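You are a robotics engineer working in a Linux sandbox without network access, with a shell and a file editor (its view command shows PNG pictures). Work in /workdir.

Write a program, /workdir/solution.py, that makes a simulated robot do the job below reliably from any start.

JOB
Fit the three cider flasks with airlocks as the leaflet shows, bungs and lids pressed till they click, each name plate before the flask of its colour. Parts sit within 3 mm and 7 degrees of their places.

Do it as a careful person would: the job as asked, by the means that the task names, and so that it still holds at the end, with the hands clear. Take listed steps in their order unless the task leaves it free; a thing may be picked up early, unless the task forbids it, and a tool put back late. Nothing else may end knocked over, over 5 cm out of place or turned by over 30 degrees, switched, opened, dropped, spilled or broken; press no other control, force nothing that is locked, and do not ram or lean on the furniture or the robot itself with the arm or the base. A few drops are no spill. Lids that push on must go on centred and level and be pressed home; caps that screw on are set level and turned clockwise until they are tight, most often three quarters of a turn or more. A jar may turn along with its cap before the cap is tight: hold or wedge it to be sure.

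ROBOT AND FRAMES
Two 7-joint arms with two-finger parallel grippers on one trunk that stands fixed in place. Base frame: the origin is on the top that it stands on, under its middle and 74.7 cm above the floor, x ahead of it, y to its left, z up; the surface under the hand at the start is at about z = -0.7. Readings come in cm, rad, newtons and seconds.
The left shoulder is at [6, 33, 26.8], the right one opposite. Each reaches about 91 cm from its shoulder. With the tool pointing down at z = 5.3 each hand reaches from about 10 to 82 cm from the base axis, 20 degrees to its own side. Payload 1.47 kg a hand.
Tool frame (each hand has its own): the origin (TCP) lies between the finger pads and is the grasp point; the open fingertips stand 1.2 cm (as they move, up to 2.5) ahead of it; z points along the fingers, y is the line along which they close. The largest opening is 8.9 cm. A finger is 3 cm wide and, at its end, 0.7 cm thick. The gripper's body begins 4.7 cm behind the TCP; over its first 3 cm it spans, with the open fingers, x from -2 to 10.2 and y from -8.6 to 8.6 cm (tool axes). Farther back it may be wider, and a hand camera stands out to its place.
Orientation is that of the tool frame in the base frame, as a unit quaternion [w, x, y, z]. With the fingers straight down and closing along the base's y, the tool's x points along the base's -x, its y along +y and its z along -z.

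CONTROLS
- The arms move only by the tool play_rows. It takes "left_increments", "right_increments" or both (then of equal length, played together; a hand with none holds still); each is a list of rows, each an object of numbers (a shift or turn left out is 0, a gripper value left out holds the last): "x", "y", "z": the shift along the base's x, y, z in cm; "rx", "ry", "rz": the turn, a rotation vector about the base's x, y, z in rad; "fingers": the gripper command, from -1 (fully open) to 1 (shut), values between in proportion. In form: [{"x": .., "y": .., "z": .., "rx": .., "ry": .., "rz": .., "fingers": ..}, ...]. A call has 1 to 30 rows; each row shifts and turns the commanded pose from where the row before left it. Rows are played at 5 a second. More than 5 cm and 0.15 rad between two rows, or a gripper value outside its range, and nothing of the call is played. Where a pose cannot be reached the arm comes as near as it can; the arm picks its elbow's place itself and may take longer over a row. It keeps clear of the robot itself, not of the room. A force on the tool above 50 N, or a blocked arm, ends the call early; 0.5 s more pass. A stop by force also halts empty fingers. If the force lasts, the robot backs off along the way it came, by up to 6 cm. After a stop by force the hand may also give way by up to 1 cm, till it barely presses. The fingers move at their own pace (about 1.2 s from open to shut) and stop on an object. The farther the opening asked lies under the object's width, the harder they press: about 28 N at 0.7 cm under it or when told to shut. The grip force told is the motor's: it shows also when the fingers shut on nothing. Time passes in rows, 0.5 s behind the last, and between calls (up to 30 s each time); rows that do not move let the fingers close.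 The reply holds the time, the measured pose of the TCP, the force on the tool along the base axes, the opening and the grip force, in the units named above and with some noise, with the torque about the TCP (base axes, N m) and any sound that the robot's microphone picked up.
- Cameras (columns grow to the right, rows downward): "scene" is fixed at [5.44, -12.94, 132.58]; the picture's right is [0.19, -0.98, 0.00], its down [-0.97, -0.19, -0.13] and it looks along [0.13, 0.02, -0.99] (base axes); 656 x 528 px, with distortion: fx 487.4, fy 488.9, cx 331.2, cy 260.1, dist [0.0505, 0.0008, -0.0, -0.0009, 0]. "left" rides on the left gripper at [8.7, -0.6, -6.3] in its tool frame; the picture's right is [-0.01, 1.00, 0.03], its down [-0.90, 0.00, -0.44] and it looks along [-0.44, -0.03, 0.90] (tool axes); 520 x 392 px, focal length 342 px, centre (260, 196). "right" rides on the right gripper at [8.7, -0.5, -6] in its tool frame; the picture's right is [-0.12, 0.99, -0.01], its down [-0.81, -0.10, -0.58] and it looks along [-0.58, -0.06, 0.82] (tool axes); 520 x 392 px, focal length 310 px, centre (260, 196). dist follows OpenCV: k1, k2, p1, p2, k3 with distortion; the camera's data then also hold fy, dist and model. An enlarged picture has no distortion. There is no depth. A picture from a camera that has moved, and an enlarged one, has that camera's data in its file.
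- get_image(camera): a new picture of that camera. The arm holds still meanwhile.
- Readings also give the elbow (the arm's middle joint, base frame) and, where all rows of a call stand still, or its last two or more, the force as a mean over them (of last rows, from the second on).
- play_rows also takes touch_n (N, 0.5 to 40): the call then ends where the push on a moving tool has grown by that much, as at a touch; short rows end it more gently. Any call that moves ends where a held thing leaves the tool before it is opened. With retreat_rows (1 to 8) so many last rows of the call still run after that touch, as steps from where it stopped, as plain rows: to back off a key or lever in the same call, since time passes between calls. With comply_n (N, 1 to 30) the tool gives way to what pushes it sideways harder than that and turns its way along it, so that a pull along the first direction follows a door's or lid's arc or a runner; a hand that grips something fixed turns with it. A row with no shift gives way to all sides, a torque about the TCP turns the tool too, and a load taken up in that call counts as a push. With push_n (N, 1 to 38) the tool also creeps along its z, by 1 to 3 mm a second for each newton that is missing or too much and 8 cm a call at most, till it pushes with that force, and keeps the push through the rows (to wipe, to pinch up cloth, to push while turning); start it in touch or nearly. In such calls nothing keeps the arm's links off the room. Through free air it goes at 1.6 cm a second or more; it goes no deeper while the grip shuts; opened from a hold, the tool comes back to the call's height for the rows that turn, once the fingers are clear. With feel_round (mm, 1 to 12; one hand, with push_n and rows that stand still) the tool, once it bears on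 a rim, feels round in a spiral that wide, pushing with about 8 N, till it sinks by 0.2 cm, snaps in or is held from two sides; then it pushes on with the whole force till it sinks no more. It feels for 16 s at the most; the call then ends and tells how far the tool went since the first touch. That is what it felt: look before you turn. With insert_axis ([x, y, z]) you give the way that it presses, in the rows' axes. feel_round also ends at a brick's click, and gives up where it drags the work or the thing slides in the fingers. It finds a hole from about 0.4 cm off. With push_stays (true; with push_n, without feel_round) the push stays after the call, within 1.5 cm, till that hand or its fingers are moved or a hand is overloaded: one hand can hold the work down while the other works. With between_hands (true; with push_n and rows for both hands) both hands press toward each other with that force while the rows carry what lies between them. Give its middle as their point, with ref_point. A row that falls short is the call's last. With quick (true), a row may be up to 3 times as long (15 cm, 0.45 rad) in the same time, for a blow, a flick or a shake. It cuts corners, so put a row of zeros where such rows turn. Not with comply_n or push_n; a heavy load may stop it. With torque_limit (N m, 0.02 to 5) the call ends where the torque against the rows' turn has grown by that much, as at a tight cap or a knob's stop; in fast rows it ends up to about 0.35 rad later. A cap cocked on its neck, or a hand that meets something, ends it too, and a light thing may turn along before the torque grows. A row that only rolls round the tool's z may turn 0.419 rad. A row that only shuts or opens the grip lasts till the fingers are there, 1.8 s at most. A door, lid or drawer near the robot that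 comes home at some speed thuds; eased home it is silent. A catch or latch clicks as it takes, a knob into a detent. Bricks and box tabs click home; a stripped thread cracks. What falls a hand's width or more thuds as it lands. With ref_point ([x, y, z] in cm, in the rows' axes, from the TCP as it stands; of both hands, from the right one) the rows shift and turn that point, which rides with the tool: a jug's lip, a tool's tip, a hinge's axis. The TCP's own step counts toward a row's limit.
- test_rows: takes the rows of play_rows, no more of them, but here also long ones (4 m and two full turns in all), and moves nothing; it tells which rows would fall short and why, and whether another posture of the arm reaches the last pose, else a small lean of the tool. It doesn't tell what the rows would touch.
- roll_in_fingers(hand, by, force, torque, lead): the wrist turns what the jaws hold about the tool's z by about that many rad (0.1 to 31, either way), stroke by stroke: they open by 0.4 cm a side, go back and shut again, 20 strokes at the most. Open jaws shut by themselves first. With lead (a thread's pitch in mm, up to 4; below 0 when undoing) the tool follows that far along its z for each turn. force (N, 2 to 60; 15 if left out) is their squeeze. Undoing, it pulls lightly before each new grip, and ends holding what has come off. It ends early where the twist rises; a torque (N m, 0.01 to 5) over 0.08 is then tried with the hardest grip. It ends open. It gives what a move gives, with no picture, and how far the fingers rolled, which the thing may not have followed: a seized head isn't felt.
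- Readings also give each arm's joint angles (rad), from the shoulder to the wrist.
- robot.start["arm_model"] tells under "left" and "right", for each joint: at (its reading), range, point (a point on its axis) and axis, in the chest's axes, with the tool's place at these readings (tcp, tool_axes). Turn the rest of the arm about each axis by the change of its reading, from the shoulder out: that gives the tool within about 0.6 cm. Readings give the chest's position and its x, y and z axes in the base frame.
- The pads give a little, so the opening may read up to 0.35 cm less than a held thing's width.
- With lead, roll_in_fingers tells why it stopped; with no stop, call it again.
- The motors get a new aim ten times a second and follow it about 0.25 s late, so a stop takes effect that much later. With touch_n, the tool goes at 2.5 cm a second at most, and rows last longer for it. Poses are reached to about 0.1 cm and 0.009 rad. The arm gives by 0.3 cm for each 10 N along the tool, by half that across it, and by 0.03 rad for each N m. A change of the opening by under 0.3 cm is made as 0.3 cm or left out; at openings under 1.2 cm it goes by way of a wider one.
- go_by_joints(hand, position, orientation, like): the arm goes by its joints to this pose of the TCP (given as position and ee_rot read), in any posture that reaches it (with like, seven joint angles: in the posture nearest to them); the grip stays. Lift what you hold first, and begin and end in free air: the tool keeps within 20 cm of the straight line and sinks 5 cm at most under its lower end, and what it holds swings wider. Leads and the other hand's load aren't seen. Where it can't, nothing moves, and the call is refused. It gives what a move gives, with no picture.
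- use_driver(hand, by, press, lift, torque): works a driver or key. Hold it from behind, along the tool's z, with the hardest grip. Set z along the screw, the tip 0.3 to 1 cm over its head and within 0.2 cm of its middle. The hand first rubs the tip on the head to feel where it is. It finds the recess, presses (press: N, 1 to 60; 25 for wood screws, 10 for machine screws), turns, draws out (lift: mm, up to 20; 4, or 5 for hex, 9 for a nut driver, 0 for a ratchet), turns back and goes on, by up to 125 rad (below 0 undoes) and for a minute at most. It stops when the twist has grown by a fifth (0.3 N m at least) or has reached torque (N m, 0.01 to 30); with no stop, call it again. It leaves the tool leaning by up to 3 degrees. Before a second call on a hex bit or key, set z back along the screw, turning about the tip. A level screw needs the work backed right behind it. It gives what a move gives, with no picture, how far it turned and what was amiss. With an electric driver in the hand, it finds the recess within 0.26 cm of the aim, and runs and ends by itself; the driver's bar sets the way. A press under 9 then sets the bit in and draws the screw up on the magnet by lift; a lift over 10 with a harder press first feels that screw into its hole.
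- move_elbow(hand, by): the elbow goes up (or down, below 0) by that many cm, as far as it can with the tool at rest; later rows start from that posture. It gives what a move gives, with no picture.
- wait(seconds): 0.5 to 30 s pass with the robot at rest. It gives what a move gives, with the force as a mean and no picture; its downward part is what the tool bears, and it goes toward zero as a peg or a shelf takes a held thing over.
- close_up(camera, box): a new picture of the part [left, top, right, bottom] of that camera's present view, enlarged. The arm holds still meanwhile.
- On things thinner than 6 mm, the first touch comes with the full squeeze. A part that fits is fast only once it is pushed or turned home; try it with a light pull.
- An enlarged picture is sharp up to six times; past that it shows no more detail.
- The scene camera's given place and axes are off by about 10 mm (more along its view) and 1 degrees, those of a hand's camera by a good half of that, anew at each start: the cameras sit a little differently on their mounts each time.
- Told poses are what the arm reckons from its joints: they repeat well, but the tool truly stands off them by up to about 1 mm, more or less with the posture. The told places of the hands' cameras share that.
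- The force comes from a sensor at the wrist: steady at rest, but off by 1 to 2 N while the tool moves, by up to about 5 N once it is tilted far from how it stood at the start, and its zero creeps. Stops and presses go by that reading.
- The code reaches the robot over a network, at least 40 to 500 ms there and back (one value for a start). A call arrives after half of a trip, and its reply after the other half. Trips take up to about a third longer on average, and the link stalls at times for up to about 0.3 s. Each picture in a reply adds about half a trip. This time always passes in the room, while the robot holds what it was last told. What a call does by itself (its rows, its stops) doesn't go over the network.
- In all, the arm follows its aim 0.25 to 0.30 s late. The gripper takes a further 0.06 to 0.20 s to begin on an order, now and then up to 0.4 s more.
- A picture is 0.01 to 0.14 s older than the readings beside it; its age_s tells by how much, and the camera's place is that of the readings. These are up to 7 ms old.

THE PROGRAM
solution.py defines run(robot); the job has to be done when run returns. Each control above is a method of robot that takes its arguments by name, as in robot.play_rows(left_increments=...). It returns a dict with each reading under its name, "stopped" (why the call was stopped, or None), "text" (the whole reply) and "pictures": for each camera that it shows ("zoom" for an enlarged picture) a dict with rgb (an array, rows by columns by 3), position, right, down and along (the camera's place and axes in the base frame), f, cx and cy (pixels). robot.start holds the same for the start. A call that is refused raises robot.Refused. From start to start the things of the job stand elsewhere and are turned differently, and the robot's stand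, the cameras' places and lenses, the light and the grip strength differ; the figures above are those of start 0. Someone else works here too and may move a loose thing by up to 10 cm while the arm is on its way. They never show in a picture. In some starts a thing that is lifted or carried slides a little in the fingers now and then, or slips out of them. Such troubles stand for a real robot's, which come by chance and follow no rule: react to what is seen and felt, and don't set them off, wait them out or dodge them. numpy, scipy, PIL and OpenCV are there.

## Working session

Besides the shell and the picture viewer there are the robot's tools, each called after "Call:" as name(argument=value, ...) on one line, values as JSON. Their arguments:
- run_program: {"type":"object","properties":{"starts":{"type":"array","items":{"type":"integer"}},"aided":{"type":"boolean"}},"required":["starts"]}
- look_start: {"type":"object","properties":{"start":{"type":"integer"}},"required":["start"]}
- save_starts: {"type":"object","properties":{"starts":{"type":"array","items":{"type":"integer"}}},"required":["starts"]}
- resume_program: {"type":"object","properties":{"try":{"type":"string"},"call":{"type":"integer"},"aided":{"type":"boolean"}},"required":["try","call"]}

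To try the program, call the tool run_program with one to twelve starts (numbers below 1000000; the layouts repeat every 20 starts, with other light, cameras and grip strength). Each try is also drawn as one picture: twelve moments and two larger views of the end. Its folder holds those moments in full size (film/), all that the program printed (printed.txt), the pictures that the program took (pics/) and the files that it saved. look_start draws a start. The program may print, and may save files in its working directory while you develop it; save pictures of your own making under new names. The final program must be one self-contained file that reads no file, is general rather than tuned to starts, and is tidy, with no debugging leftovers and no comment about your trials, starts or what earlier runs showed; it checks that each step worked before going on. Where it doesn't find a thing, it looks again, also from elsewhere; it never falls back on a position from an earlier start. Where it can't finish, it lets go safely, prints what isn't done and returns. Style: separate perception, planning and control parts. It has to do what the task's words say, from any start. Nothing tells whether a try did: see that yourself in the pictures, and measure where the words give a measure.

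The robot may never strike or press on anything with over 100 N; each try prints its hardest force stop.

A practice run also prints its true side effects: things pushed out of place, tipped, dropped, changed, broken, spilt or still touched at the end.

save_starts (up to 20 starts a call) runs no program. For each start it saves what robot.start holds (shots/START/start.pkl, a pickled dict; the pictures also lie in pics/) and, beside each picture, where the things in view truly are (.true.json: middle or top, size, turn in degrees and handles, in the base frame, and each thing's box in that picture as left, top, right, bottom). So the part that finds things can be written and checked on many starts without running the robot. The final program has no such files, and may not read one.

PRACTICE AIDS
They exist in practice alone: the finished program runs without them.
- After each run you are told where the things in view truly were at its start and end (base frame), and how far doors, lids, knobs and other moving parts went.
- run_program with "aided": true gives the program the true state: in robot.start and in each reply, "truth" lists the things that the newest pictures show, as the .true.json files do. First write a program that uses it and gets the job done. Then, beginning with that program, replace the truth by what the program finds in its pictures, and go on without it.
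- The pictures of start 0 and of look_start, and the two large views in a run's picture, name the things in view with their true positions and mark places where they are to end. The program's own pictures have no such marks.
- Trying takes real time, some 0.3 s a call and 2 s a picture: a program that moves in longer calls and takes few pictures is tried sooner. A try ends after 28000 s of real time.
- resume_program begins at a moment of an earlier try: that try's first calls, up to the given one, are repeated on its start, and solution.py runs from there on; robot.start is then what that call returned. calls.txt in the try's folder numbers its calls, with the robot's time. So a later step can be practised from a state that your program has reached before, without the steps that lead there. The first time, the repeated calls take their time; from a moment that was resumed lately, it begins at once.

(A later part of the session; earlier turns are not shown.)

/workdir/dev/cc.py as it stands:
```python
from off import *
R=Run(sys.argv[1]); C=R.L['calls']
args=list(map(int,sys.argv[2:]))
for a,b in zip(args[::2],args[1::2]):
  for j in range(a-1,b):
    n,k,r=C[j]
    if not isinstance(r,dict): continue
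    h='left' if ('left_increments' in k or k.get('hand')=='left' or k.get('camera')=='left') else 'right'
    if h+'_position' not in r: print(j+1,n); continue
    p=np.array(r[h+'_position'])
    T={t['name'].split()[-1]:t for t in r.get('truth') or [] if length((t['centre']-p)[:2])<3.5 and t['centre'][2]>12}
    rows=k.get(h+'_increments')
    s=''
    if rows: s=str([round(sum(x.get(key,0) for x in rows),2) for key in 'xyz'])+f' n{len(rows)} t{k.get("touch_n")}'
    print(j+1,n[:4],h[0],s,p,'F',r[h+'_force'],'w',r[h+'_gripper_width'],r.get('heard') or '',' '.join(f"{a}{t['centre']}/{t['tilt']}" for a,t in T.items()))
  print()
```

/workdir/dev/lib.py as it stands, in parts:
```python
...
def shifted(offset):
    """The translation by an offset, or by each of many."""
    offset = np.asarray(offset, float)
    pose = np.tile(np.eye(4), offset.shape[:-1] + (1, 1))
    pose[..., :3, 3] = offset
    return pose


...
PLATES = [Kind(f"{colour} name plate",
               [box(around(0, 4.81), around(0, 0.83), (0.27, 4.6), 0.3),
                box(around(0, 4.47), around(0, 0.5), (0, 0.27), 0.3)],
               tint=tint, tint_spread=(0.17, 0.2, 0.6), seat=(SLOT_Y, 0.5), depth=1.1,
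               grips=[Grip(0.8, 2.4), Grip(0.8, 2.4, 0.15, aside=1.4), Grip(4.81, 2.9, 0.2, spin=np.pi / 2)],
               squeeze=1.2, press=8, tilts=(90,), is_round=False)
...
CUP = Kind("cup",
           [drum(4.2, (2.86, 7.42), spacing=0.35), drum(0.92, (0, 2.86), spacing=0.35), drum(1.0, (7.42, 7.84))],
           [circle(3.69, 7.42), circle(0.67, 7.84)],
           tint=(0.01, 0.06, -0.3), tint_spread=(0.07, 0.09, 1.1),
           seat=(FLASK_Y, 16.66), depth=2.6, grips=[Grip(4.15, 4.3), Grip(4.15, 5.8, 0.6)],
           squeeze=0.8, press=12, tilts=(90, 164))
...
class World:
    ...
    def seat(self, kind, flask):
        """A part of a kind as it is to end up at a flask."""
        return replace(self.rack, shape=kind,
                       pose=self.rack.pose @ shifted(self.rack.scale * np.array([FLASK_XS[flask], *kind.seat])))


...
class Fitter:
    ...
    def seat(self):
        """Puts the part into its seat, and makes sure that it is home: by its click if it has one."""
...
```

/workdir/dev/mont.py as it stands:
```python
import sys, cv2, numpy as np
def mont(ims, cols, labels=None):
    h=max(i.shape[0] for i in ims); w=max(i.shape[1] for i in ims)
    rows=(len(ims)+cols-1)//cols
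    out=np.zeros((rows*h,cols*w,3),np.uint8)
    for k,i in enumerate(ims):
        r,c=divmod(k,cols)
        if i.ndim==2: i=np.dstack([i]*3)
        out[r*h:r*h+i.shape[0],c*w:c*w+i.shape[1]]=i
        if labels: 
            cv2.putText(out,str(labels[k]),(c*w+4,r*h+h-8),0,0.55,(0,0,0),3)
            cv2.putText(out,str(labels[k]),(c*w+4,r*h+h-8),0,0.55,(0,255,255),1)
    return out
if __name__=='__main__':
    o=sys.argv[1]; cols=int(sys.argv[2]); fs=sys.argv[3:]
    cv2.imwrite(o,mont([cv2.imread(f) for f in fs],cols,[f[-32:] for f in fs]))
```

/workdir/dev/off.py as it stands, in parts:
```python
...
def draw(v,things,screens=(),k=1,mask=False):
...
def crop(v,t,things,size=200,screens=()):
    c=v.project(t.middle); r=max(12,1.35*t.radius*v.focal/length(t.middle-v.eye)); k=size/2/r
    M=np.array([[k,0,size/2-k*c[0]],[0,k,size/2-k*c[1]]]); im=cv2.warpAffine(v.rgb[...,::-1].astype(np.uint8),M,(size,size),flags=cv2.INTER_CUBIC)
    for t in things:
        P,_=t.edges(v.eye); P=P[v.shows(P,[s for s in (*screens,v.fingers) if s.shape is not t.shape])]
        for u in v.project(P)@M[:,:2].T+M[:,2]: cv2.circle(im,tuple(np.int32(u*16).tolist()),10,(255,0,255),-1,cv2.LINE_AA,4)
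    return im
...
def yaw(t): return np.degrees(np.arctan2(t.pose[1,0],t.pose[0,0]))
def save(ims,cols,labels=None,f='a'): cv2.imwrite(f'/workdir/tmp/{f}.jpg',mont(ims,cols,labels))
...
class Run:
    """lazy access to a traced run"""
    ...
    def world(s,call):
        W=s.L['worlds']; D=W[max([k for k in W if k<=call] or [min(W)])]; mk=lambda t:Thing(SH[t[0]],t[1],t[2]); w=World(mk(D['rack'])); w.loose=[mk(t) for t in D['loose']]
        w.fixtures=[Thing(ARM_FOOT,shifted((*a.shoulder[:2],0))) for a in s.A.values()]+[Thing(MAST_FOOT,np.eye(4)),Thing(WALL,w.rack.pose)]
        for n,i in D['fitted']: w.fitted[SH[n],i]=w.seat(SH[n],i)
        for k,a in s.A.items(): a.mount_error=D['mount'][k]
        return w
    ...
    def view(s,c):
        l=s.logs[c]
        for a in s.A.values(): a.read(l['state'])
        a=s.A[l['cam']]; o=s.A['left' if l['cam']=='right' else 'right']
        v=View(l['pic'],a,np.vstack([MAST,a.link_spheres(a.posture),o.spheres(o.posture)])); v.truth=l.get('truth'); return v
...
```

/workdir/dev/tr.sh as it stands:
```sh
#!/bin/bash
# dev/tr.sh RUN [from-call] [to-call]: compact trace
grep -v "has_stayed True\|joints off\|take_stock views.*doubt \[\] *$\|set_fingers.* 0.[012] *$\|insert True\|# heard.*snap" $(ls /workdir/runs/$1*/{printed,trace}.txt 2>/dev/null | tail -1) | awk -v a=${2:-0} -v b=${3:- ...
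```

```bash
cd /workdir/dev; python cc.py 051_start215 419 439 | cut -c1-250; python cc.py 051_start215 319 331 | cut -c1-250; cat > t7.py <<'E'
from off import *
R=Run('051_start215')
ims=[]
for c in (319,331,420):
    v=R.view(c); w=R.world(c); cup=w.seat(CUP,1); ims.append(crop(v,replace(cup,pose=shifted(3*Z)@cup.pose),[],500))
save(ims,3)
E
python t7.py
```

```text
419 play r [-0.67, 1.8, -7.18] n3 tNone [ 35.3  -26.91  31.  ] F [0.3, 0.4, -0.5] w 4.32  bell[35.2, -26.6, 23.7]/0 cup[35.3, -26.7, 21.2]/0 bung[35.2, -26.7, 18.3]/0 lid[35.2, -26.6, 28.1]/1
420 get_image
421 play r [-0.03, -0.04, 0.12] n1 tNone [ 35.22 -26.99  31.1 ] F [0.2, 0.2, -0.2] w 4.32  bell[35.2, -26.6, 23.7]/0 cup[35.3, -26.7, 21.2]/0 bung[35.2, -26.7, 18.3]/0 lid[35.1, -26.7, 28.2]/0
422 play r [0.05, 0.04, -2.08] n6 t4.0 [ 35.33 -26.9   28.93] F [0.5, 0.4, -0.1] w 4.32  bell[35.2, -26.6, 23.7]/0 cup[35.3, -26.7, 21.2]/0 bung[35.2, -26.7, 18.3]/0 lid[35.2, -26.6, 26.0]/0
423 play r [-0.03, -0.03, 0.08] n1 tNone [ 35.35 -26.9   29.04] F [0.3, 0.6, 0.0] w 4.32  bell[35.2, -26.6, 23.7]/0 cup[35.3, -26.7, 21.2]/0 bung[35.2, -26.7, 18.3]/0 lid[35.2, -26.6, 26.1]/0
424 play r [-0.04, -0.02, 0.03] n1 tNone [ 35.22 -26.92  29.14] F [0.1, 0.3, -0.4] w 4.32  bell[35.2, -26.6, 23.7]/0 cup[35.3, -26.7, 21.2]/0 bung[35.2, -26.7, 18.3]/0 lid[35.1, -26.6, 26.2]/0
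425 play r [0.02, -0.01, -0.1] n1 tNone [ 35.24 -27.03  29.02] F [0.5, 0.4, -0.3] w 4.32  bell[35.2, -26.6, 23.7]/0 cup[35.3, -26.7, 21.2]/0 bung[35.2, -26.7, 18.3]/0 lid[35.1, -26.7, 26.1]/0
426 play r [0.01, 0.04, -0.04] n1 tNone [ 35.21 -26.89  28.93] F [0.3, 0.3, -0.4] w 4.32  bell[35.2, -26.6, 23.7]/0 cup[35.3, -26.7, 21.2]/0 bung[35.2, -26.7, 18.3]/0 lid[35.1, -26.6, 26.0]/0
427 play r [0.03, -0.03, 0.08] n1 tNone [ 35.34 -26.93  29.02] F [0.3, 0.1, -0.6] w 4.32  bell[35.2, -26.6, 23.7]/0 cup[35.3, -26.7, 21.2]/0 bung[35.2, -26.7, 18.3]/0 lid[35.2, -26.6, 26.1]/0
428 play r [-0.04, -0.01, 0.04] n1 tNone [ 35.23 -27.02  29.13] F [0.6, 0.3, -0.4] w 4.32  bell[35.2, -26.6, 23.7]/0 cup[35.3, -26.7, 21.2]/0 bung[35.2, -26.7, 18.3]/0 lid[35.1, -26.7, 26.2]/0
429 play r [0.02, 0.04, -0.1] n1 tNone [ 35.25 -26.9   29.01] F [0.4, 0.4, -0.4] w 4.32  bell[35.2, -26.6, 23.7]/0 cup[35.3, -26.7, 21.2]/0 bung[35.2, -26.7, 18.3]/0 lid[35.1, -26.6, 26.1]/0
430 play r [0.01, -0.03, -0.04] n1 tNone [ 35.33 -27.02  28.89] F [0.3, 0.3, -0.3] w 4.32  bell[35.2, -26.6, 23.7]/0 cup[35.3, -26.7, 21.2]/0 bung[35.2, -26.7, 18.3]/0 lid[35.2, -26.7, 26.0]/0
431 play r [-0.03, 0.03, 0.1] n1 tNone [ 35.26 -26.95  29.09] F [0.3, 0.1, -0.3] w 4.32  bell[35.2, -26.6, 23.7]/0 cup[35.3, -26.7, 21.2]/0 bung[35.2, -26.7, 18.3]/0 lid[35.2, -26.6, 26.2]/0
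432 play r [0.0, 0.0, 0.0] n1 tNone [ 35.25 -26.95  29.06] F [0.1, 0.1, -0.4] w 4.32  bell[35.2, -26.6, 23.7]/0 cup[35.3, -26.7, 21.2]/0 bung[35.2, -26.7, 18.3]/0 lid[35.1, -26.6, 26.2]/0
433 play r [0, 0, 0] n2 tNone [ 35.25 -26.96  29.06] F [0.2, 0.0, -0.2] w 5.25  bell[35.0, -26.5, 23.7]/0 cup[35.2, -26.7, 21.2]/0 bung[35.2, -26.7, 18.3]/0 lid[35.2, -26.7, 25.5]/0
434 play r [0.0, 0.0, 1.69] n1 tNone [ 35.21 -26.94  30.71] F [0.1, 0.4, -0.3] w 5.25  bell[35.0, -26.5, 23.7]/0 cup[35.2, -26.7, 21.2]/0 bung[35.2, -26.7, 18.3]/0 lid[35.2, -26.7, 25.5]/0
435 play r [0, 0, 0] n2 tNone [ 35.22 -26.94  30.71] F [0.1, 0.3, -0.4] w 1.52  bell[35.0, -26.5, 23.7]/0 cup[35.2, -26.7, 21.2]/0 bung[35.2, -26.7, 18.3]/0 lid[35.2, -26.7, 25.5]/0
436 play r [-0.3, 0.99, 0.04] n1 tNone [ 34.97 -25.94  30.8 ] F [0.3, 0.0, -0.3] w 1.52  bell[35.0, -26.5, 23.7]/0 cup[35.2, -26.7, 21.2]/0 bung[35.2, -26.7, 18.3]/0 lid[35.2, -26.7, 25.5]/0
437 play r [0.0, 0.0, -5.65] n23 t40 [ 35.1  -25.94  29.44] F [-1.1, -0.1, 3.2] w 1.2 snap bell[35.1, -26.5, 23.7]/0 cup[35.3, -26.7, 21.2]/0 bung[35.2, -26.7, 18.3]/0 lid[35.3, -26.7, 25.4]/0
438 play r [-0.13, 0.0, 1.36] n1 tNone [ 34.87 -25.95  30.66] F [0.2, 0.4, -0.2] w 1.52  bell[35.0, -26.5, 23.7]/0 cup[35.3, -26.7, 21.2]/0 bung[35.2, -26.7, 18.3]/0 lid[35.3, -26.7, 25.4]/0
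439 play r [0.34, -0.99, 0.05] n1 tNone [ 35.16 -26.93  30.66] F [0.0, 0.5, -0.1] w 1.52  bell[35.0, -26.5, 23.7]/0 cup[35.3, -26.7, 21.2]/0 bung[35.2, -26.7, 18.3]/0 lid[35.3, -26.7, 25.4]/0

319 get_image
320 play r [0.05, 0.1, 0.02] n1 tNone [ 35.28 -26.59  32.95] F [0.5, 0.1, 0.0] w 2.59  bell[35.2, -26.6, 29.0]/0 cup[35.3, -26.7, 21.2]/0 bung[35.2, -26.7, 18.3]/0
321 play r [0.05, -0.04, -4.59] n12 t4.0 [ 35.24 -26.61  28.45] F [0.1, 0.2, -0.2] w 2.59  bell[35.2, -26.6, 24.5]/0 cup[35.3, -26.7, 21.2]/0 bung[35.2, -26.7, 18.3]/0
322 play r [0.04, -0.01, -0.0] n1 tNone [ 35.39 -26.62  28.46] F [0.1, 0.2, 0.0] w 2.59  bell[35.3, -26.6, 24.5]/0 cup[35.3, -26.7, 21.2]/0 bung[35.2, -26.7, 18.3]/0
323 play r [-0.04, -0.0, -0.01] n1 tNone [ 35.26 -26.61  28.45] F [0.4, 0.2, -0.2] w 2.59  bell[35.2, -26.6, 24.5]/0 cup[35.3, -26.7, 21.2]/0 bung[35.2, -26.7, 18.3]/0
324 play r [0.02, -0.01, -0.08] n1 tNone [ 35.27 -26.61  28.32] F [0.2, 0.1, 0.0] w 2.59  bell[35.2, -26.6, 24.4]/0 cup[35.3, -26.7, 21.2]/0 bung[35.2, -26.7, 18.3]/0
325 play r [0.02, -0.01, -0.02] n1 tNone [ 35.39 -26.6   28.34] F [0.4, 0.0, -0.1] w 2.59  bell[35.3, -26.6, 24.4]/0 cup[35.3, -26.7, 21.2]/0 bung[35.2, -26.7, 18.3]/0
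326 play r [-0.04, -0.01, 0.05] n1 tNone [ 35.28 -26.63  28.31] F [0.5, 0.0, -0.2] w 2.59  bell[35.2, -26.6, 24.3]/0 cup[35.3, -26.7, 21.2]/0 bung[35.2, -26.7, 18.3]/0
327 play r [0.0, 0.0, 0.0] n1 tNone [ 35.29 -26.63  28.32] F [0.4, -0.1, -0.3] w 2.59  bell[35.2, -26.6, 24.4]/0 cup[35.3, -26.7, 21.2]/0 bung[35.2, -26.7, 18.3]/0
328 play r [0, 0, 0] n2 tNone [ 35.29 -26.63  28.32] F [0.4, -0.1, -0.1] w 3.28  bell[35.2, -26.6, 23.7]/0 cup[35.3, -26.7, 21.2]/0 bung[35.2, -26.7, 18.3]/0
329 play r [-0.01, 0.04, 4.63] n2 tNone [ 35.31 -26.61  32.94] F [0.2, 0.4, -0.4] w 3.28  bell[35.2, -26.6, 23.7]/0 cup[35.3, -26.7, 21.2]/0 bung[35.2, -26.7, 18.3]/0
330 play r [-0.05, -0.12, 4.98] n2 tNone [ 35.27 -26.73  37.99] F [0.1, 0.4, -0.4] w 3.28  bell[35.2, -26.6, 23.7]/0 cup[35.3, -26.7, 21.2]/0 bung[35.2, -26.7, 18.3]/0
331 get_image
```

View /workdir/tmp/a.jpg

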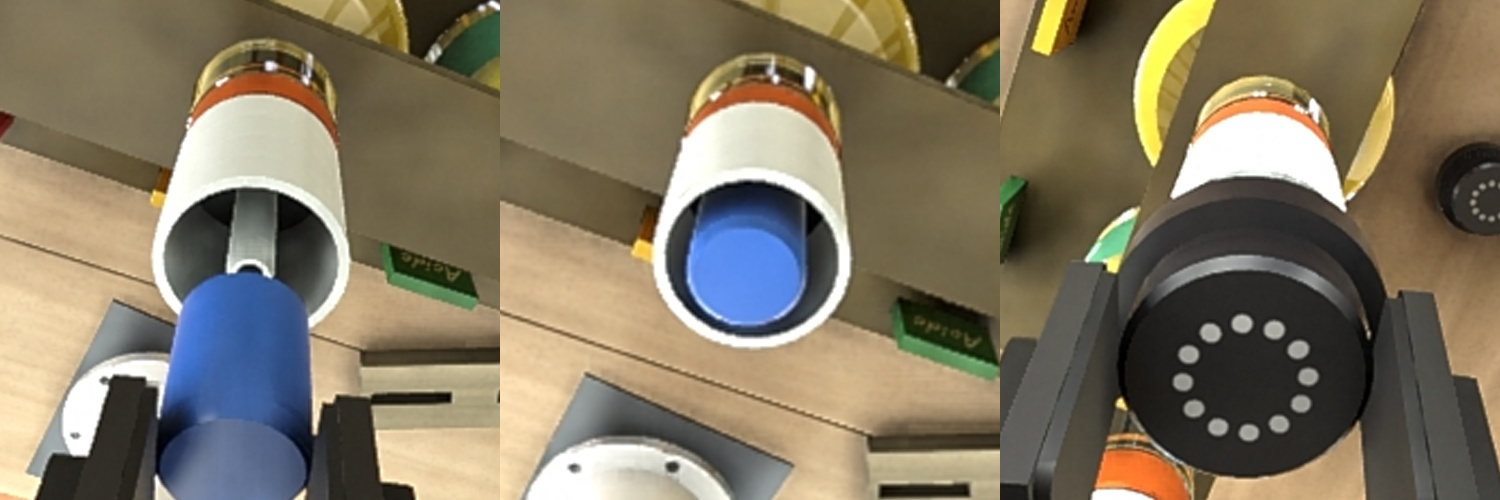

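```bash
cd /workdir/dev; ./tr.sh 051_start212 25 420 | cut -c1-140 | grep -v "look_at\|sink 4.0" | head -90; ./tr.sh 051_start213 0 420 | cut -c1-140 | grep -B2 -A1 "refused\|Setback"
```

```text
 25 43 calibrate [30.74 -25.27 -0.59] 0.949 0.68 
 25 43 match_plates [red yellow green] 
 25 43 take_stock views 10 missing [('yellow', 1)] doubt [yellow@[22.49 -55.55 2.19]/0] (36s)
 27 77 take_stock views 11 missing [] doubt [] (2s)
 34 96 sink 6.0 -> 0.19 c0 
 36 100 calibrate [30.7 -25.24 -0.4] 0.944 0.68 
 36 100 ==== right yellow@[22.44 -55.52 2.37]/0 w0.8 tilt 37->38 seat True 
 41 110 follow_up yellow@[22.52 -55.54 2.37]/0 err[0.02 -0.14 -0.03]/0 s0.61 l0.50
 46 119 set_fingers -0.44 -> 0.78 28.2 
 57 140 set_fingers -0.44 -> 0.78 27.4 
 58 140 find_standing moved [-0.11 0.01 0.] err[0. 0.05 -0.02]/0 
 58 140 rack_offset [-0.01 0.05 0.] 
 63 146 sink 8.0 -> -0.02 c0 
 63 146 insert_edge_on True c0 
 64 147 sink 8 -> 0.00 c0 
 68 151 rack_offset [-0.02 0.07 0.] 
 68 151 find_seated [-0.01 0.02 0.]/0 err[0.05 -0.05 -0.06]/0 
 69 153 ==== right red@[28.6 -59.39 2.37]/0 w4.5 tilt 0->0 seat True (3s)
 73 163 follow_up red@[28.67 -59.54 2.37]/0 err[-0.03 -0.14 -0.03]/0 s0.67 l0.46
 78 171 set_fingers 3.34 -> 4.53 27.7 
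 85 184 find_held moved [-0. 0.04 -0.] 0.2deg err[-0.07 0.05 0.04]/0 
 85 184 rack_offset [0.03 0.08 0.] 
 89 190 sink 8 -> -0.01 c0 
 93 194 rack_offset [0.07 0.09 0.] 
 93 194 find_seated [0.02 0.04 0.]/0 err[-0.06 -0. -0.06]/0 
 94 196 ==== right green@[16.35 -51.61 2.37]/0 w0.8 tilt 45->45 seat True (4s)
 99 211 follow_up green@[16.29 -51.59 2.37]/0 err[-0.01 -0.19 -0.03]/0 s0.86 l0.53
 104 220 set_fingers -0.44 -> 0.78 27.5 
 # refused go_by_joints it found no way there; nothing moved
 # refused go_by_joints it found no way there; nothing moved
 # refused go_by_joints it found no way there; nothing moved
Setback: the right arm has no free way.
 114 232 find_held moved [0. 0. 0.] 0.0deg err[0.02 -0.14 -0.02]/0 
 120 242 ==== right green@[16.29 -51.59 2.37]/0 w0.8 tilt 67->67 seat True (4s)
 124 251 follow_up green@[16.29 -51.54 2.37]/0 err[-0.01 -0.14 -0.03]/0 s0.85 l0.53
 130 260 set_fingers -0.44 -> 0.78 27.6 
 140 279 set_fingers -0.44 -> 0.78 27.6 
 141 279 find_standing moved [-0.02 0.03 0.] err[-0.04 0.06 -0.02]/0 
 141 279 rack_offset [-0.1 -0.18 0.] 
 146 284 sink 8.0 -> 0.91 c0 
 151 290 sink 8.0 -> 1.01 c0 
 156 295 sink 8.0 -> 0.86 c0 
 161 301 sink 8.0 -> 0.93 c0 
 166 306 sink 8.0 -> 1.02 c0 
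 171 312 sink 8.0 -> 1.01 c0 
 176 317 sink 8.0 -> 1.00 c0 
 176 317 insert_edge_on False c0 
 183 327 set_fingers -0.44 -> 0.78 28.0 
 184 327 find_standing moved [0.13 -0. -0.] err[-0.04 0.01 -0.02]/0 
 184 327 rack_offset [-0.1 -0.2 -0.] 
 189 333 sink 8.0 -> 0.93 c0 
 194 338 sink 8.0 -> 1.02 c0 
 199 344 sink 8.0 -> 0.92 c0 
 204 349 sink 8.0 -> 0.93 c0 
 209 355 sink 8.0 -> 1.03 c0 
 214 360 sink 8.0 -> 0.99 c0 
 219 366 sink 8.0 -> 0.99 c0 
 219 366 insert_edge_on False c0 
 226 376 set_fingers -0.44 -> 0.78 27.8 
 227 376 find_standing moved [0.04 0.07 -0.] err[-0.09 0.01 -0.02]/0 
 227 376 rack_offset [-0.09 -0.17 -0.] 
 232 382 sink 8.0 -> 0.85 c0 
 237 387 sink 8.0 -> 0.99 c0 
 242 393 sink 8.0 -> 0.85 c0 
 247 398 sink 8.0 -> 0.92 c0 
 252 403 sink 8.0 -> 0.95 c0 
 257 409 sink 8.0 -> 0.99 c0 
 262 414 sink 8.0 -> 1.02 c0 
 262 414 insert_edge_on False c0 
Setback: the green does not go into its place.
 269 428 find_held moved [0. 0. 0.] 0.0deg err[-0.07 -0. -0.04]/0 
 275 438 ==== right green@[16.29 -51.54 2.37]/0 w0.8 tilt 67->67 seat True (4s)
 279 446 follow_up green@[16.42 -51.58 2.37]/0 err[0.02 -0.08 -0.03]/0 s0.85 l0.50
 284 455 set_fingers -0.44 -> 0.78 27.9 
 296 480 set_fingers -0.44 -> 0.78 27.4 
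 297 480 find_standing moved [-0.16 0.01 0.] err[0.1 -0. -0.02]/1 
 297 480 rack_offset [0. -0.15 0.] 
 302 486 sink 8.0 -> 0.98 c0 
 307 491 sink 8.0 -> 0.99 c0 
 312 497 sink 8.0 -> 0.91 c0 
 317 503 sink 8.0 -> -0.06 c0 
 317 503 insert_edge_on True c0 
 318 504 sink 8 -> 0.00 c0 
 322 508 rack_offset [-0.02 -0.08 0.] 
 322 508 find_seated [0.14 -0.07 0.]/0 err[0.16 0.04 -0.06]/0 
 323 511 ==== left bung@[38.23 10.53 1.03]/0 w3.8 tilt 0->0 seat True 
 329 525 follow_up bung@[38.19 10.54 1.03]/0 err[-0.01 0.04 0.03]/0 s1.00 l0.47
 334 534 set_fingers 2.32 -> 3.35 27.2 
 341 544 find_held moved [-0. -0.06 -0.] 0.1deg err[0.05 0.03 -0.02]/0 
 341 544 rack_offset [0.01 0.05 0.05] 
 67 166 follow_up red@[33.9 -17.84 2.73]/0 err[0. 0.06 0.03]/0 s0.87 l0.56
 72 175 set_fingers -0.36 -> 0.83 27.9 
 # refused go_by_joints it found no way there; nothing moved
 # refused go_by_joints it found no way there; nothing moved
 83 195 sink 4.0 -> -0.02 c0 
--
 262 490 follow_up cup@[36.05 51.45 3.82]/0 err[-0.05 0.15 0.02]/0 s1.00 l0.64
 264 494 has_stayed False 
Setback: the cup has been moved.
 268 501 look_at [36.05 51.45 1.72] 
--
 270 503 take_stock views 2 missing [] doubt [] (3s)
 271 509 ==== left cup@[44.18 46.63 1.92]/90 w4.3 tilt 60->30 seat True (2s)
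 # refused go_by_joints it found no way there; nothing moved
 # refused go_by_joints it found no way there; nothing moved
 # refused go_by_joints it found no way there; nothing moved
Setback: the left arm has no free way.
 275 513 ==== left cup@[44.18 46.63 1.92]/90 w4.3 tilt 15->75 seat True (2s)
```

```bash
cd /workdir/dev; cat pc.py; python pc.py 051_start212 141 176 green | cut -c1-220 | grep -v "tNone"; python pc.py 051_start212 297 320 green | cut -c1-220 | grep -v "tNone";  cat > t7.py <<'E'
from off import *
R=Run('051_start212')
ims=[]
for c in (141,297,322):
    v=R.view(c); w=R.world(c); s=w.seat(PLATES[2],2); ims.append(draw(v,[w.rack],[w.rack],k=1.2))
print(s.middle,yaw(s),v.tool)
save(ims,3)
E
python t7.py
```

```text
"""pc.py RUN a b [name]: calls with the truth of one part"""
from off import *
R=Run(sys.argv[1]); C=R.L['calls']; nm=(sys.argv+['yellow'])[4]
for j in range(int(sys.argv[2])-1,min(int(sys.argv[3]),len(C))):
    n,k,r=C[j]
    if not isinstance(r,dict): continue
    h='left' if ('left_increments' in k or k.get('hand')=='left' or k.get('camera')=='left') else 'right'
    T=' '.join(f"{t['centre']}/{t['tilt']} y{t['yaw']:.0f}" for t in r.get('truth') or [] if nm in t['name'])
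    if h+'_position' not in r: print(j+1,n,T); continue
    rows=k.get(h+'_increments'); s=str([round(sum(x.get(key,0) for x in rows),1) for key in 'xyz']) if rows else ''
    print(j+1,f"{r['t']:.1f}",n[:4],h[0],s,r[h+'_position'],'F',np.round(r[h+'_force']),'w',r[h+'_gripper_width'],T,(r['stopped'] or '')[:40],'SHORT' if 'short' in r['text'] else '')
141 get_image [26.1, -38.4, 3.3]/0 y-78
142 279.8 play r [0.0, 0.0, 0.7] [26.5, -40.53, 6.44] F [-0. -0. -0.] w 0.78 [26.1, -38.3, 4.0]/0 y-78  
143 280.9 play r [0.7, -0.0, 0.1] [27.18, -40.62, 6.55] F [-0. -0. -0.] w 0.78 [26.8, -38.4, 4.1]/0 y-78  
144 281.7 play r [-0.0, 0.1, -0.3] [27.22, -40.6, 6.27] F [-0. -0. -0.] w 0.78 [26.8, -38.4, 3.8]/0 y-78  
145 283.4 play r [0.0, 0.0, -2.3] [27.21, -40.5, 5.68] F [-0. -0.  0.] w 0.78 [26.8, -38.3, 3.2]/0 y-78 stopped in row 5 (right hand): the force 
146 284.5 play r [0.0, 0.0, -2.1] [27.23, -40.5, 5.67] F [0. 0. 0.] w 0.78 [26.8, -38.3, 3.2]/0 y-78 stopped in row 3 (right hand): the force 
147 285.4 play r [0.0, 0.0, 0.8] [27.17, -40.64, 6.52] F [-0. -0.  0.] w 0.78 [26.8, -38.4, 4.0]/0 y-78  
148 286.2 play r [0.1, -0.2, -0.0] [27.3, -40.81, 6.5] F [-0. -0. -0.] w 0.78 [26.9, -38.6, 4.0]/0 y-78  
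149 287.1 play r [-0.1, -0.0, -0.2] [27.2, -40.84, 6.26] F [-0. -0.  0.] w 0.78 [26.8, -38.6, 3.8]/0 y-78  
150 288.6 play r [0.0, 0.0, -2.3] [27.25, -40.82, 5.77] F [-0. -0.  1.] w 0.78 [26.8, -38.6, 3.3]/0 y-78 stopped in row 4 (right hand): the force 
151 289.8 play r [0.0, 0.0, -2.2] [27.25, -40.82, 5.77] F [-0. -0.  1.] w 0.78 [26.8, -38.6, 3.3]/0 y-78 stopped in row 3 (right hand): the force 
152 290.6 play r [0.0, 0.0, 0.7] [27.21, -40.83, 6.51] F [-0. -0. -0.] w 0.78 [26.8, -38.6, 4.0]/0 y-78  
153 291.7 play r [-0.1, 0.6, -0.0] [27.05, -40.25, 6.5] F [-0. -0. -0.] w 0.78 [26.6, -38.1, 4.0]/0 y-78  
154 292.6 play r [0.1, -0.0, -0.2] [27.21, -40.32, 6.27] F [-0. -0. -0.] w 0.78 [26.8, -38.1, 3.8]/0 y-78  
155 294.1 play r [0.0, 0.0, -2.3] [27.21, -40.38, 5.65] F [ 0. -2.  1.] w 0.78 [26.8, -38.2, 3.2]/0 y-78 stopped in row 5 (right hand): the force 
156 295.4 play r [0.0, 0.0, -2.1] [27.17, -40.38, 5.62] F [-0. -0. -0.] w 0.78 [26.7, -38.2, 3.1]/0 y-78 stopped in row 3 (right hand): the force 
157 296.3 play r [0.0, 0.0, 0.9] [27.12, -40.3, 6.5] F [-0. -0.  0.] w 0.78 [26.7, -38.1, 4.0]/0 y-78  
158 297.1 play r [0.3, -0.2, 0.0] [27.41, -40.5, 6.47] F [-0. -0. -0.] w 0.78 [27.0, -38.3, 4.0]/1 y-78  
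159 298.0 play r [-0.0, -0.0, -0.2] [27.4, -40.51, 6.27] F [-0. -0. -0.] w 0.78 [27.0, -38.3, 3.8]/0 y-78  
160 299.6 play r [0.0, 0.0, -2.3] [27.36, -40.5, 5.68] F [-1.  0.  0.] w 0.78 [26.9, -38.3, 3.2]/0 y-78 stopped in row 5 (right hand): the force 
161 300.8 play r [0.0, 0.0, -2.1] [27.36, -40.5, 5.69] F [-0. -0.  1.] w 0.78 [26.9, -38.3, 3.2]/0 y-78 stopped in row 3 (right hand): the force 
162 301.6 play r [0.0, 0.0, 0.8] [27.32, -40.49, 6.47] F [-0. -0. -0.] w 0.78 [26.9, -38.3, 4.0]/0 y-78  
163 302.5 play r [-0.3, -0.1, 0.0] [27.04, -40.66, 6.46] F [ 0. -0. -0.] w 0.78 [26.6, -38.5, 4.0]/0 y-78  
164 303.4 play r [-0.1, 0.1, -0.2] [26.93, -40.64, 6.34] F [-0. -0. -0.] w 0.78 [26.5, -38.5, 3.9]/0 y-78  
165 304.9 play r [0.0, 0.0, -2.4] [26.99, -40.58, 5.77] F [-0. -0.  1.] w 0.78 [26.6, -38.4, 3.3]/0 y-78 stopped in row 4 (right hand): the force 
166 306.1 play r [0.0, 0.0, -2.2] [27.0, -40.59, 5.78] F [ 0. -0.  1.] w 0.78 [26.6, -38.4, 3.3]/0 y-78 stopped in row 3 (right hand): the force 
167 306.9 play r [0.0, 0.0, 0.7] [26.97, -40.55, 6.48] F [-0. -0.  0.] w 0.78 [26.6, -38.4, 4.0]/0 y-78  
168 308.0 play r [0.3, -0.6, 0.0] [27.33, -41.19, 6.48] F [-0. -0. -0.] w 0.78 [26.9, -39.0, 4.0]/0 y-78  
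169 308.8 play r [-0.0, 0.0, -0.2] [27.3, -41.17, 6.22] F [-1. -0. -0.] w 0.78 [26.9, -39.0, 3.8]/0 y-78  
170 310.3 play r [0.0, 0.0, -2.3] [27.31, -41.15, 5.77] F [-0. -0.  1.] w 0.78 [26.9, -39.0, 3.3]/0 y-78 stopped in row 4 (right hand): the force 
171 311.6 play r [0.0, 0.0, -2.2] [27.32, -41.16, 5.77] F [ 0. -0.  0.] w 0.78 [26.9, -39.0, 3.3]/0 y-78 stopped in row 3 (right hand): the force 
172 312.5 play r [0.0, 0.0, 0.7] [27.29, -41.18, 6.48] F [-0. -0. -0.] w 0.78 [26.9, -39.0, 4.0]/0 y-78  
173 313.8 play r [-0.2, 1.2, 0.0] [27.07, -39.97, 6.49] F [-0. -0. -0.] w 0.78 [26.7, -37.8, 4.0]/1 y-78  
174 314.6 play r [-0.0, -0.0, -0.2] [27.08, -39.95, 6.27] F [-0. -0. -0.] w 0.78 [26.6, -37.8, 3.8]/0 y-78  
175 316.1 play r [0.0, 0.0, -2.3] [27.08, -39.95, 5.77] F [ 0. -0.  1.] w 0.78 [26.7, -37.8, 3.3]/0 y-78 stopped in row 4 (right hand): the force 
176 317.4 play r [0.0, 0.0, -2.2] [27.07, -40.01, 5.76] F [-0. -0.  1.] w 0.78 [26.7, -37.8, 3.3]/0 y-78 stopped in row 3 (right hand): the force 
297 get_image [25.9, -38.2, 3.3]/1 y-78
298 481.5 play r [0.0, 0.0, 0.7] [26.5, -40.63, 6.5] F [ 0. -0.  0.] w 0.78 [25.9, -38.2, 4.0]/1 y-78  
299 482.6 play r [0.8, -0.1, 0.0] [27.39, -40.79, 6.49] F [-0. -1.  0.] w 0.78 [26.8, -38.4, 4.0]/1 y-78  
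300 483.4 play r [-0.1, 0.0, -0.2] [27.25, -40.75, 6.29] F [-0. -0. -0.] w 0.78 [26.6, -38.3, 3.8]/0 y-78  
301 484.9 play r [0.0, 0.0, -2.3] [27.18, -40.8, 5.79] F [-0. -1.  0.] w 0.78 [26.6, -38.4, 3.3]/0 y-78 stopped in row 4 (right hand): the force 
302 486.1 play r [0.0, 0.0, -2.2] [27.25, -40.76, 5.76] F [ 0. -1.  0.] w 0.78 [26.7, -38.3, 3.3]/1 y-78 stopped in row 3 (right hand): the force 
303 486.9 play r [0.0, 0.0, 0.8] [27.24, -40.71, 6.56] F [-0. -0. -0.] w 0.78 [26.7, -38.3, 4.1]/0 y-78  
304 487.8 play r [0.1, -0.4, -0.0] [27.43, -41.07, 6.45] F [-0. -1. -0.] w 0.78 [26.8, -38.6, 4.0]/0 y-78  
305 488.6 play r [-0.0, -0.0, -0.2] [27.32, -41.18, 6.38] F [-0. -1. -0.] w 0.78 [26.8, -38.8, 3.9]/0 y-78  
306 490.2 play r [0.0, 0.0, -2.4] [27.39, -41.16, 5.77] F [ 0. -1.  0.] w 0.78 [26.8, -38.7, 3.3]/0 y-78 stopped in row 4 (right hand): the force 
307 491.3 play r [0.0, 0.0, -2.2] [27.38, -41.16, 5.77] F [-0. -1.  0.] w 0.78 [26.8, -38.7, 3.3]/0 y-78 stopped in row 3 (right hand): the force 
308 492.2 play r [0.0, 0.0, 0.7] [27.37, -41.11, 6.53] F [-0. -0.  0.] w 0.78 [26.8, -38.7, 4.1]/0 y-78  
309 493.2 play r [-0.1, 0.6, -0.0] [27.25, -40.55, 6.47] F [-0. -1. -0.] w 0.78 [26.7, -38.1, 4.0]/0 y-78  
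310 494.1 play r [0.0, 0.1, -0.2] [27.21, -40.43, 6.32] F [-0. -1.  0.] w 0.78 [26.6, -38.0, 3.9]/0 y-78  
311 495.7 play r [0.0, 0.0, -2.3] [27.17, -40.51, 5.79] F [-1. -2.  1.] w 0.78 [26.6, -38.1, 3.3]/0 y-78 stopped in row 5 (right hand): the force 
312 496.9 play r [0.0, 0.0, -2.2] [27.27, -40.56, 5.69] F [ 0. -1.  0.] w 0.78 [26.7, -38.1, 3.3]/1 y-78 stopped in row 3 (right hand): the force 
313 497.7 play r [0.0, 0.0, 0.8] [27.22, -40.46, 6.53] F [-0. -0. -0.] w 0.78 [26.6, -38.0, 4.1]/0 y-78  
314 498.6 play r [0.3, -0.3, -0.0] [27.51, -40.77, 6.53] F [-0. -1. -0.] w 0.78 [26.9, -38.4, 4.1]/0 y-78  
315 499.4 play r [0.0, 0.0, -0.3] [27.47, -40.75, 6.27] F [ 0. -1. -0.] w 0.78 [26.9, -38.3, 3.8]/0 y-78  
316 501.1 play r [0.0, 0.0, -2.3] [27.44, -40.74, 5.6] F [-0.  0. -0.] w 0.78 [26.9, -38.3, 3.1]/1 y-78 stopped in row 5 (right hand): the force 
317 503.0 play r [0.0, 0.0, -2.0] [27.45, -40.72, 4.72] F [-1. -1.  1.] w 0.78 [26.9, -38.3, 2.3]/1 y-78 stopped in row 7 (right hand): the force 
318 504.2 play r [0.0, 0.0, -1.2] [27.44, -40.72, 4.72] F [-1. -1.  1.] w 0.78 [26.9, -38.3, 2.3]/1 y-78 stopped in row 3 (right hand): the force 
319 505.6 play r [0, 0, 0] [27.53, -40.68, 4.73] F [-0. -0.  0.] w 1.43 [26.8, -38.3, 2.3]/0 y-78  
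320 506.5 play r [-0.0, -0.1, 2.8] [27.45, -40.79, 7.52] F [ 0. -1.  0.] w 1.43 [26.8, -38.3, 2.3]/0 y-78  
[ 26.81 -38.19   2.24] -77.53732251960201 [[ -0.08   0.98  -0.2   28.74]
 [  0.37   0.22   0.9  -46.93]
 [  0.92  -0.01  -0.38   9.84]
 [  0.     0.     0.     1.  ]]
```

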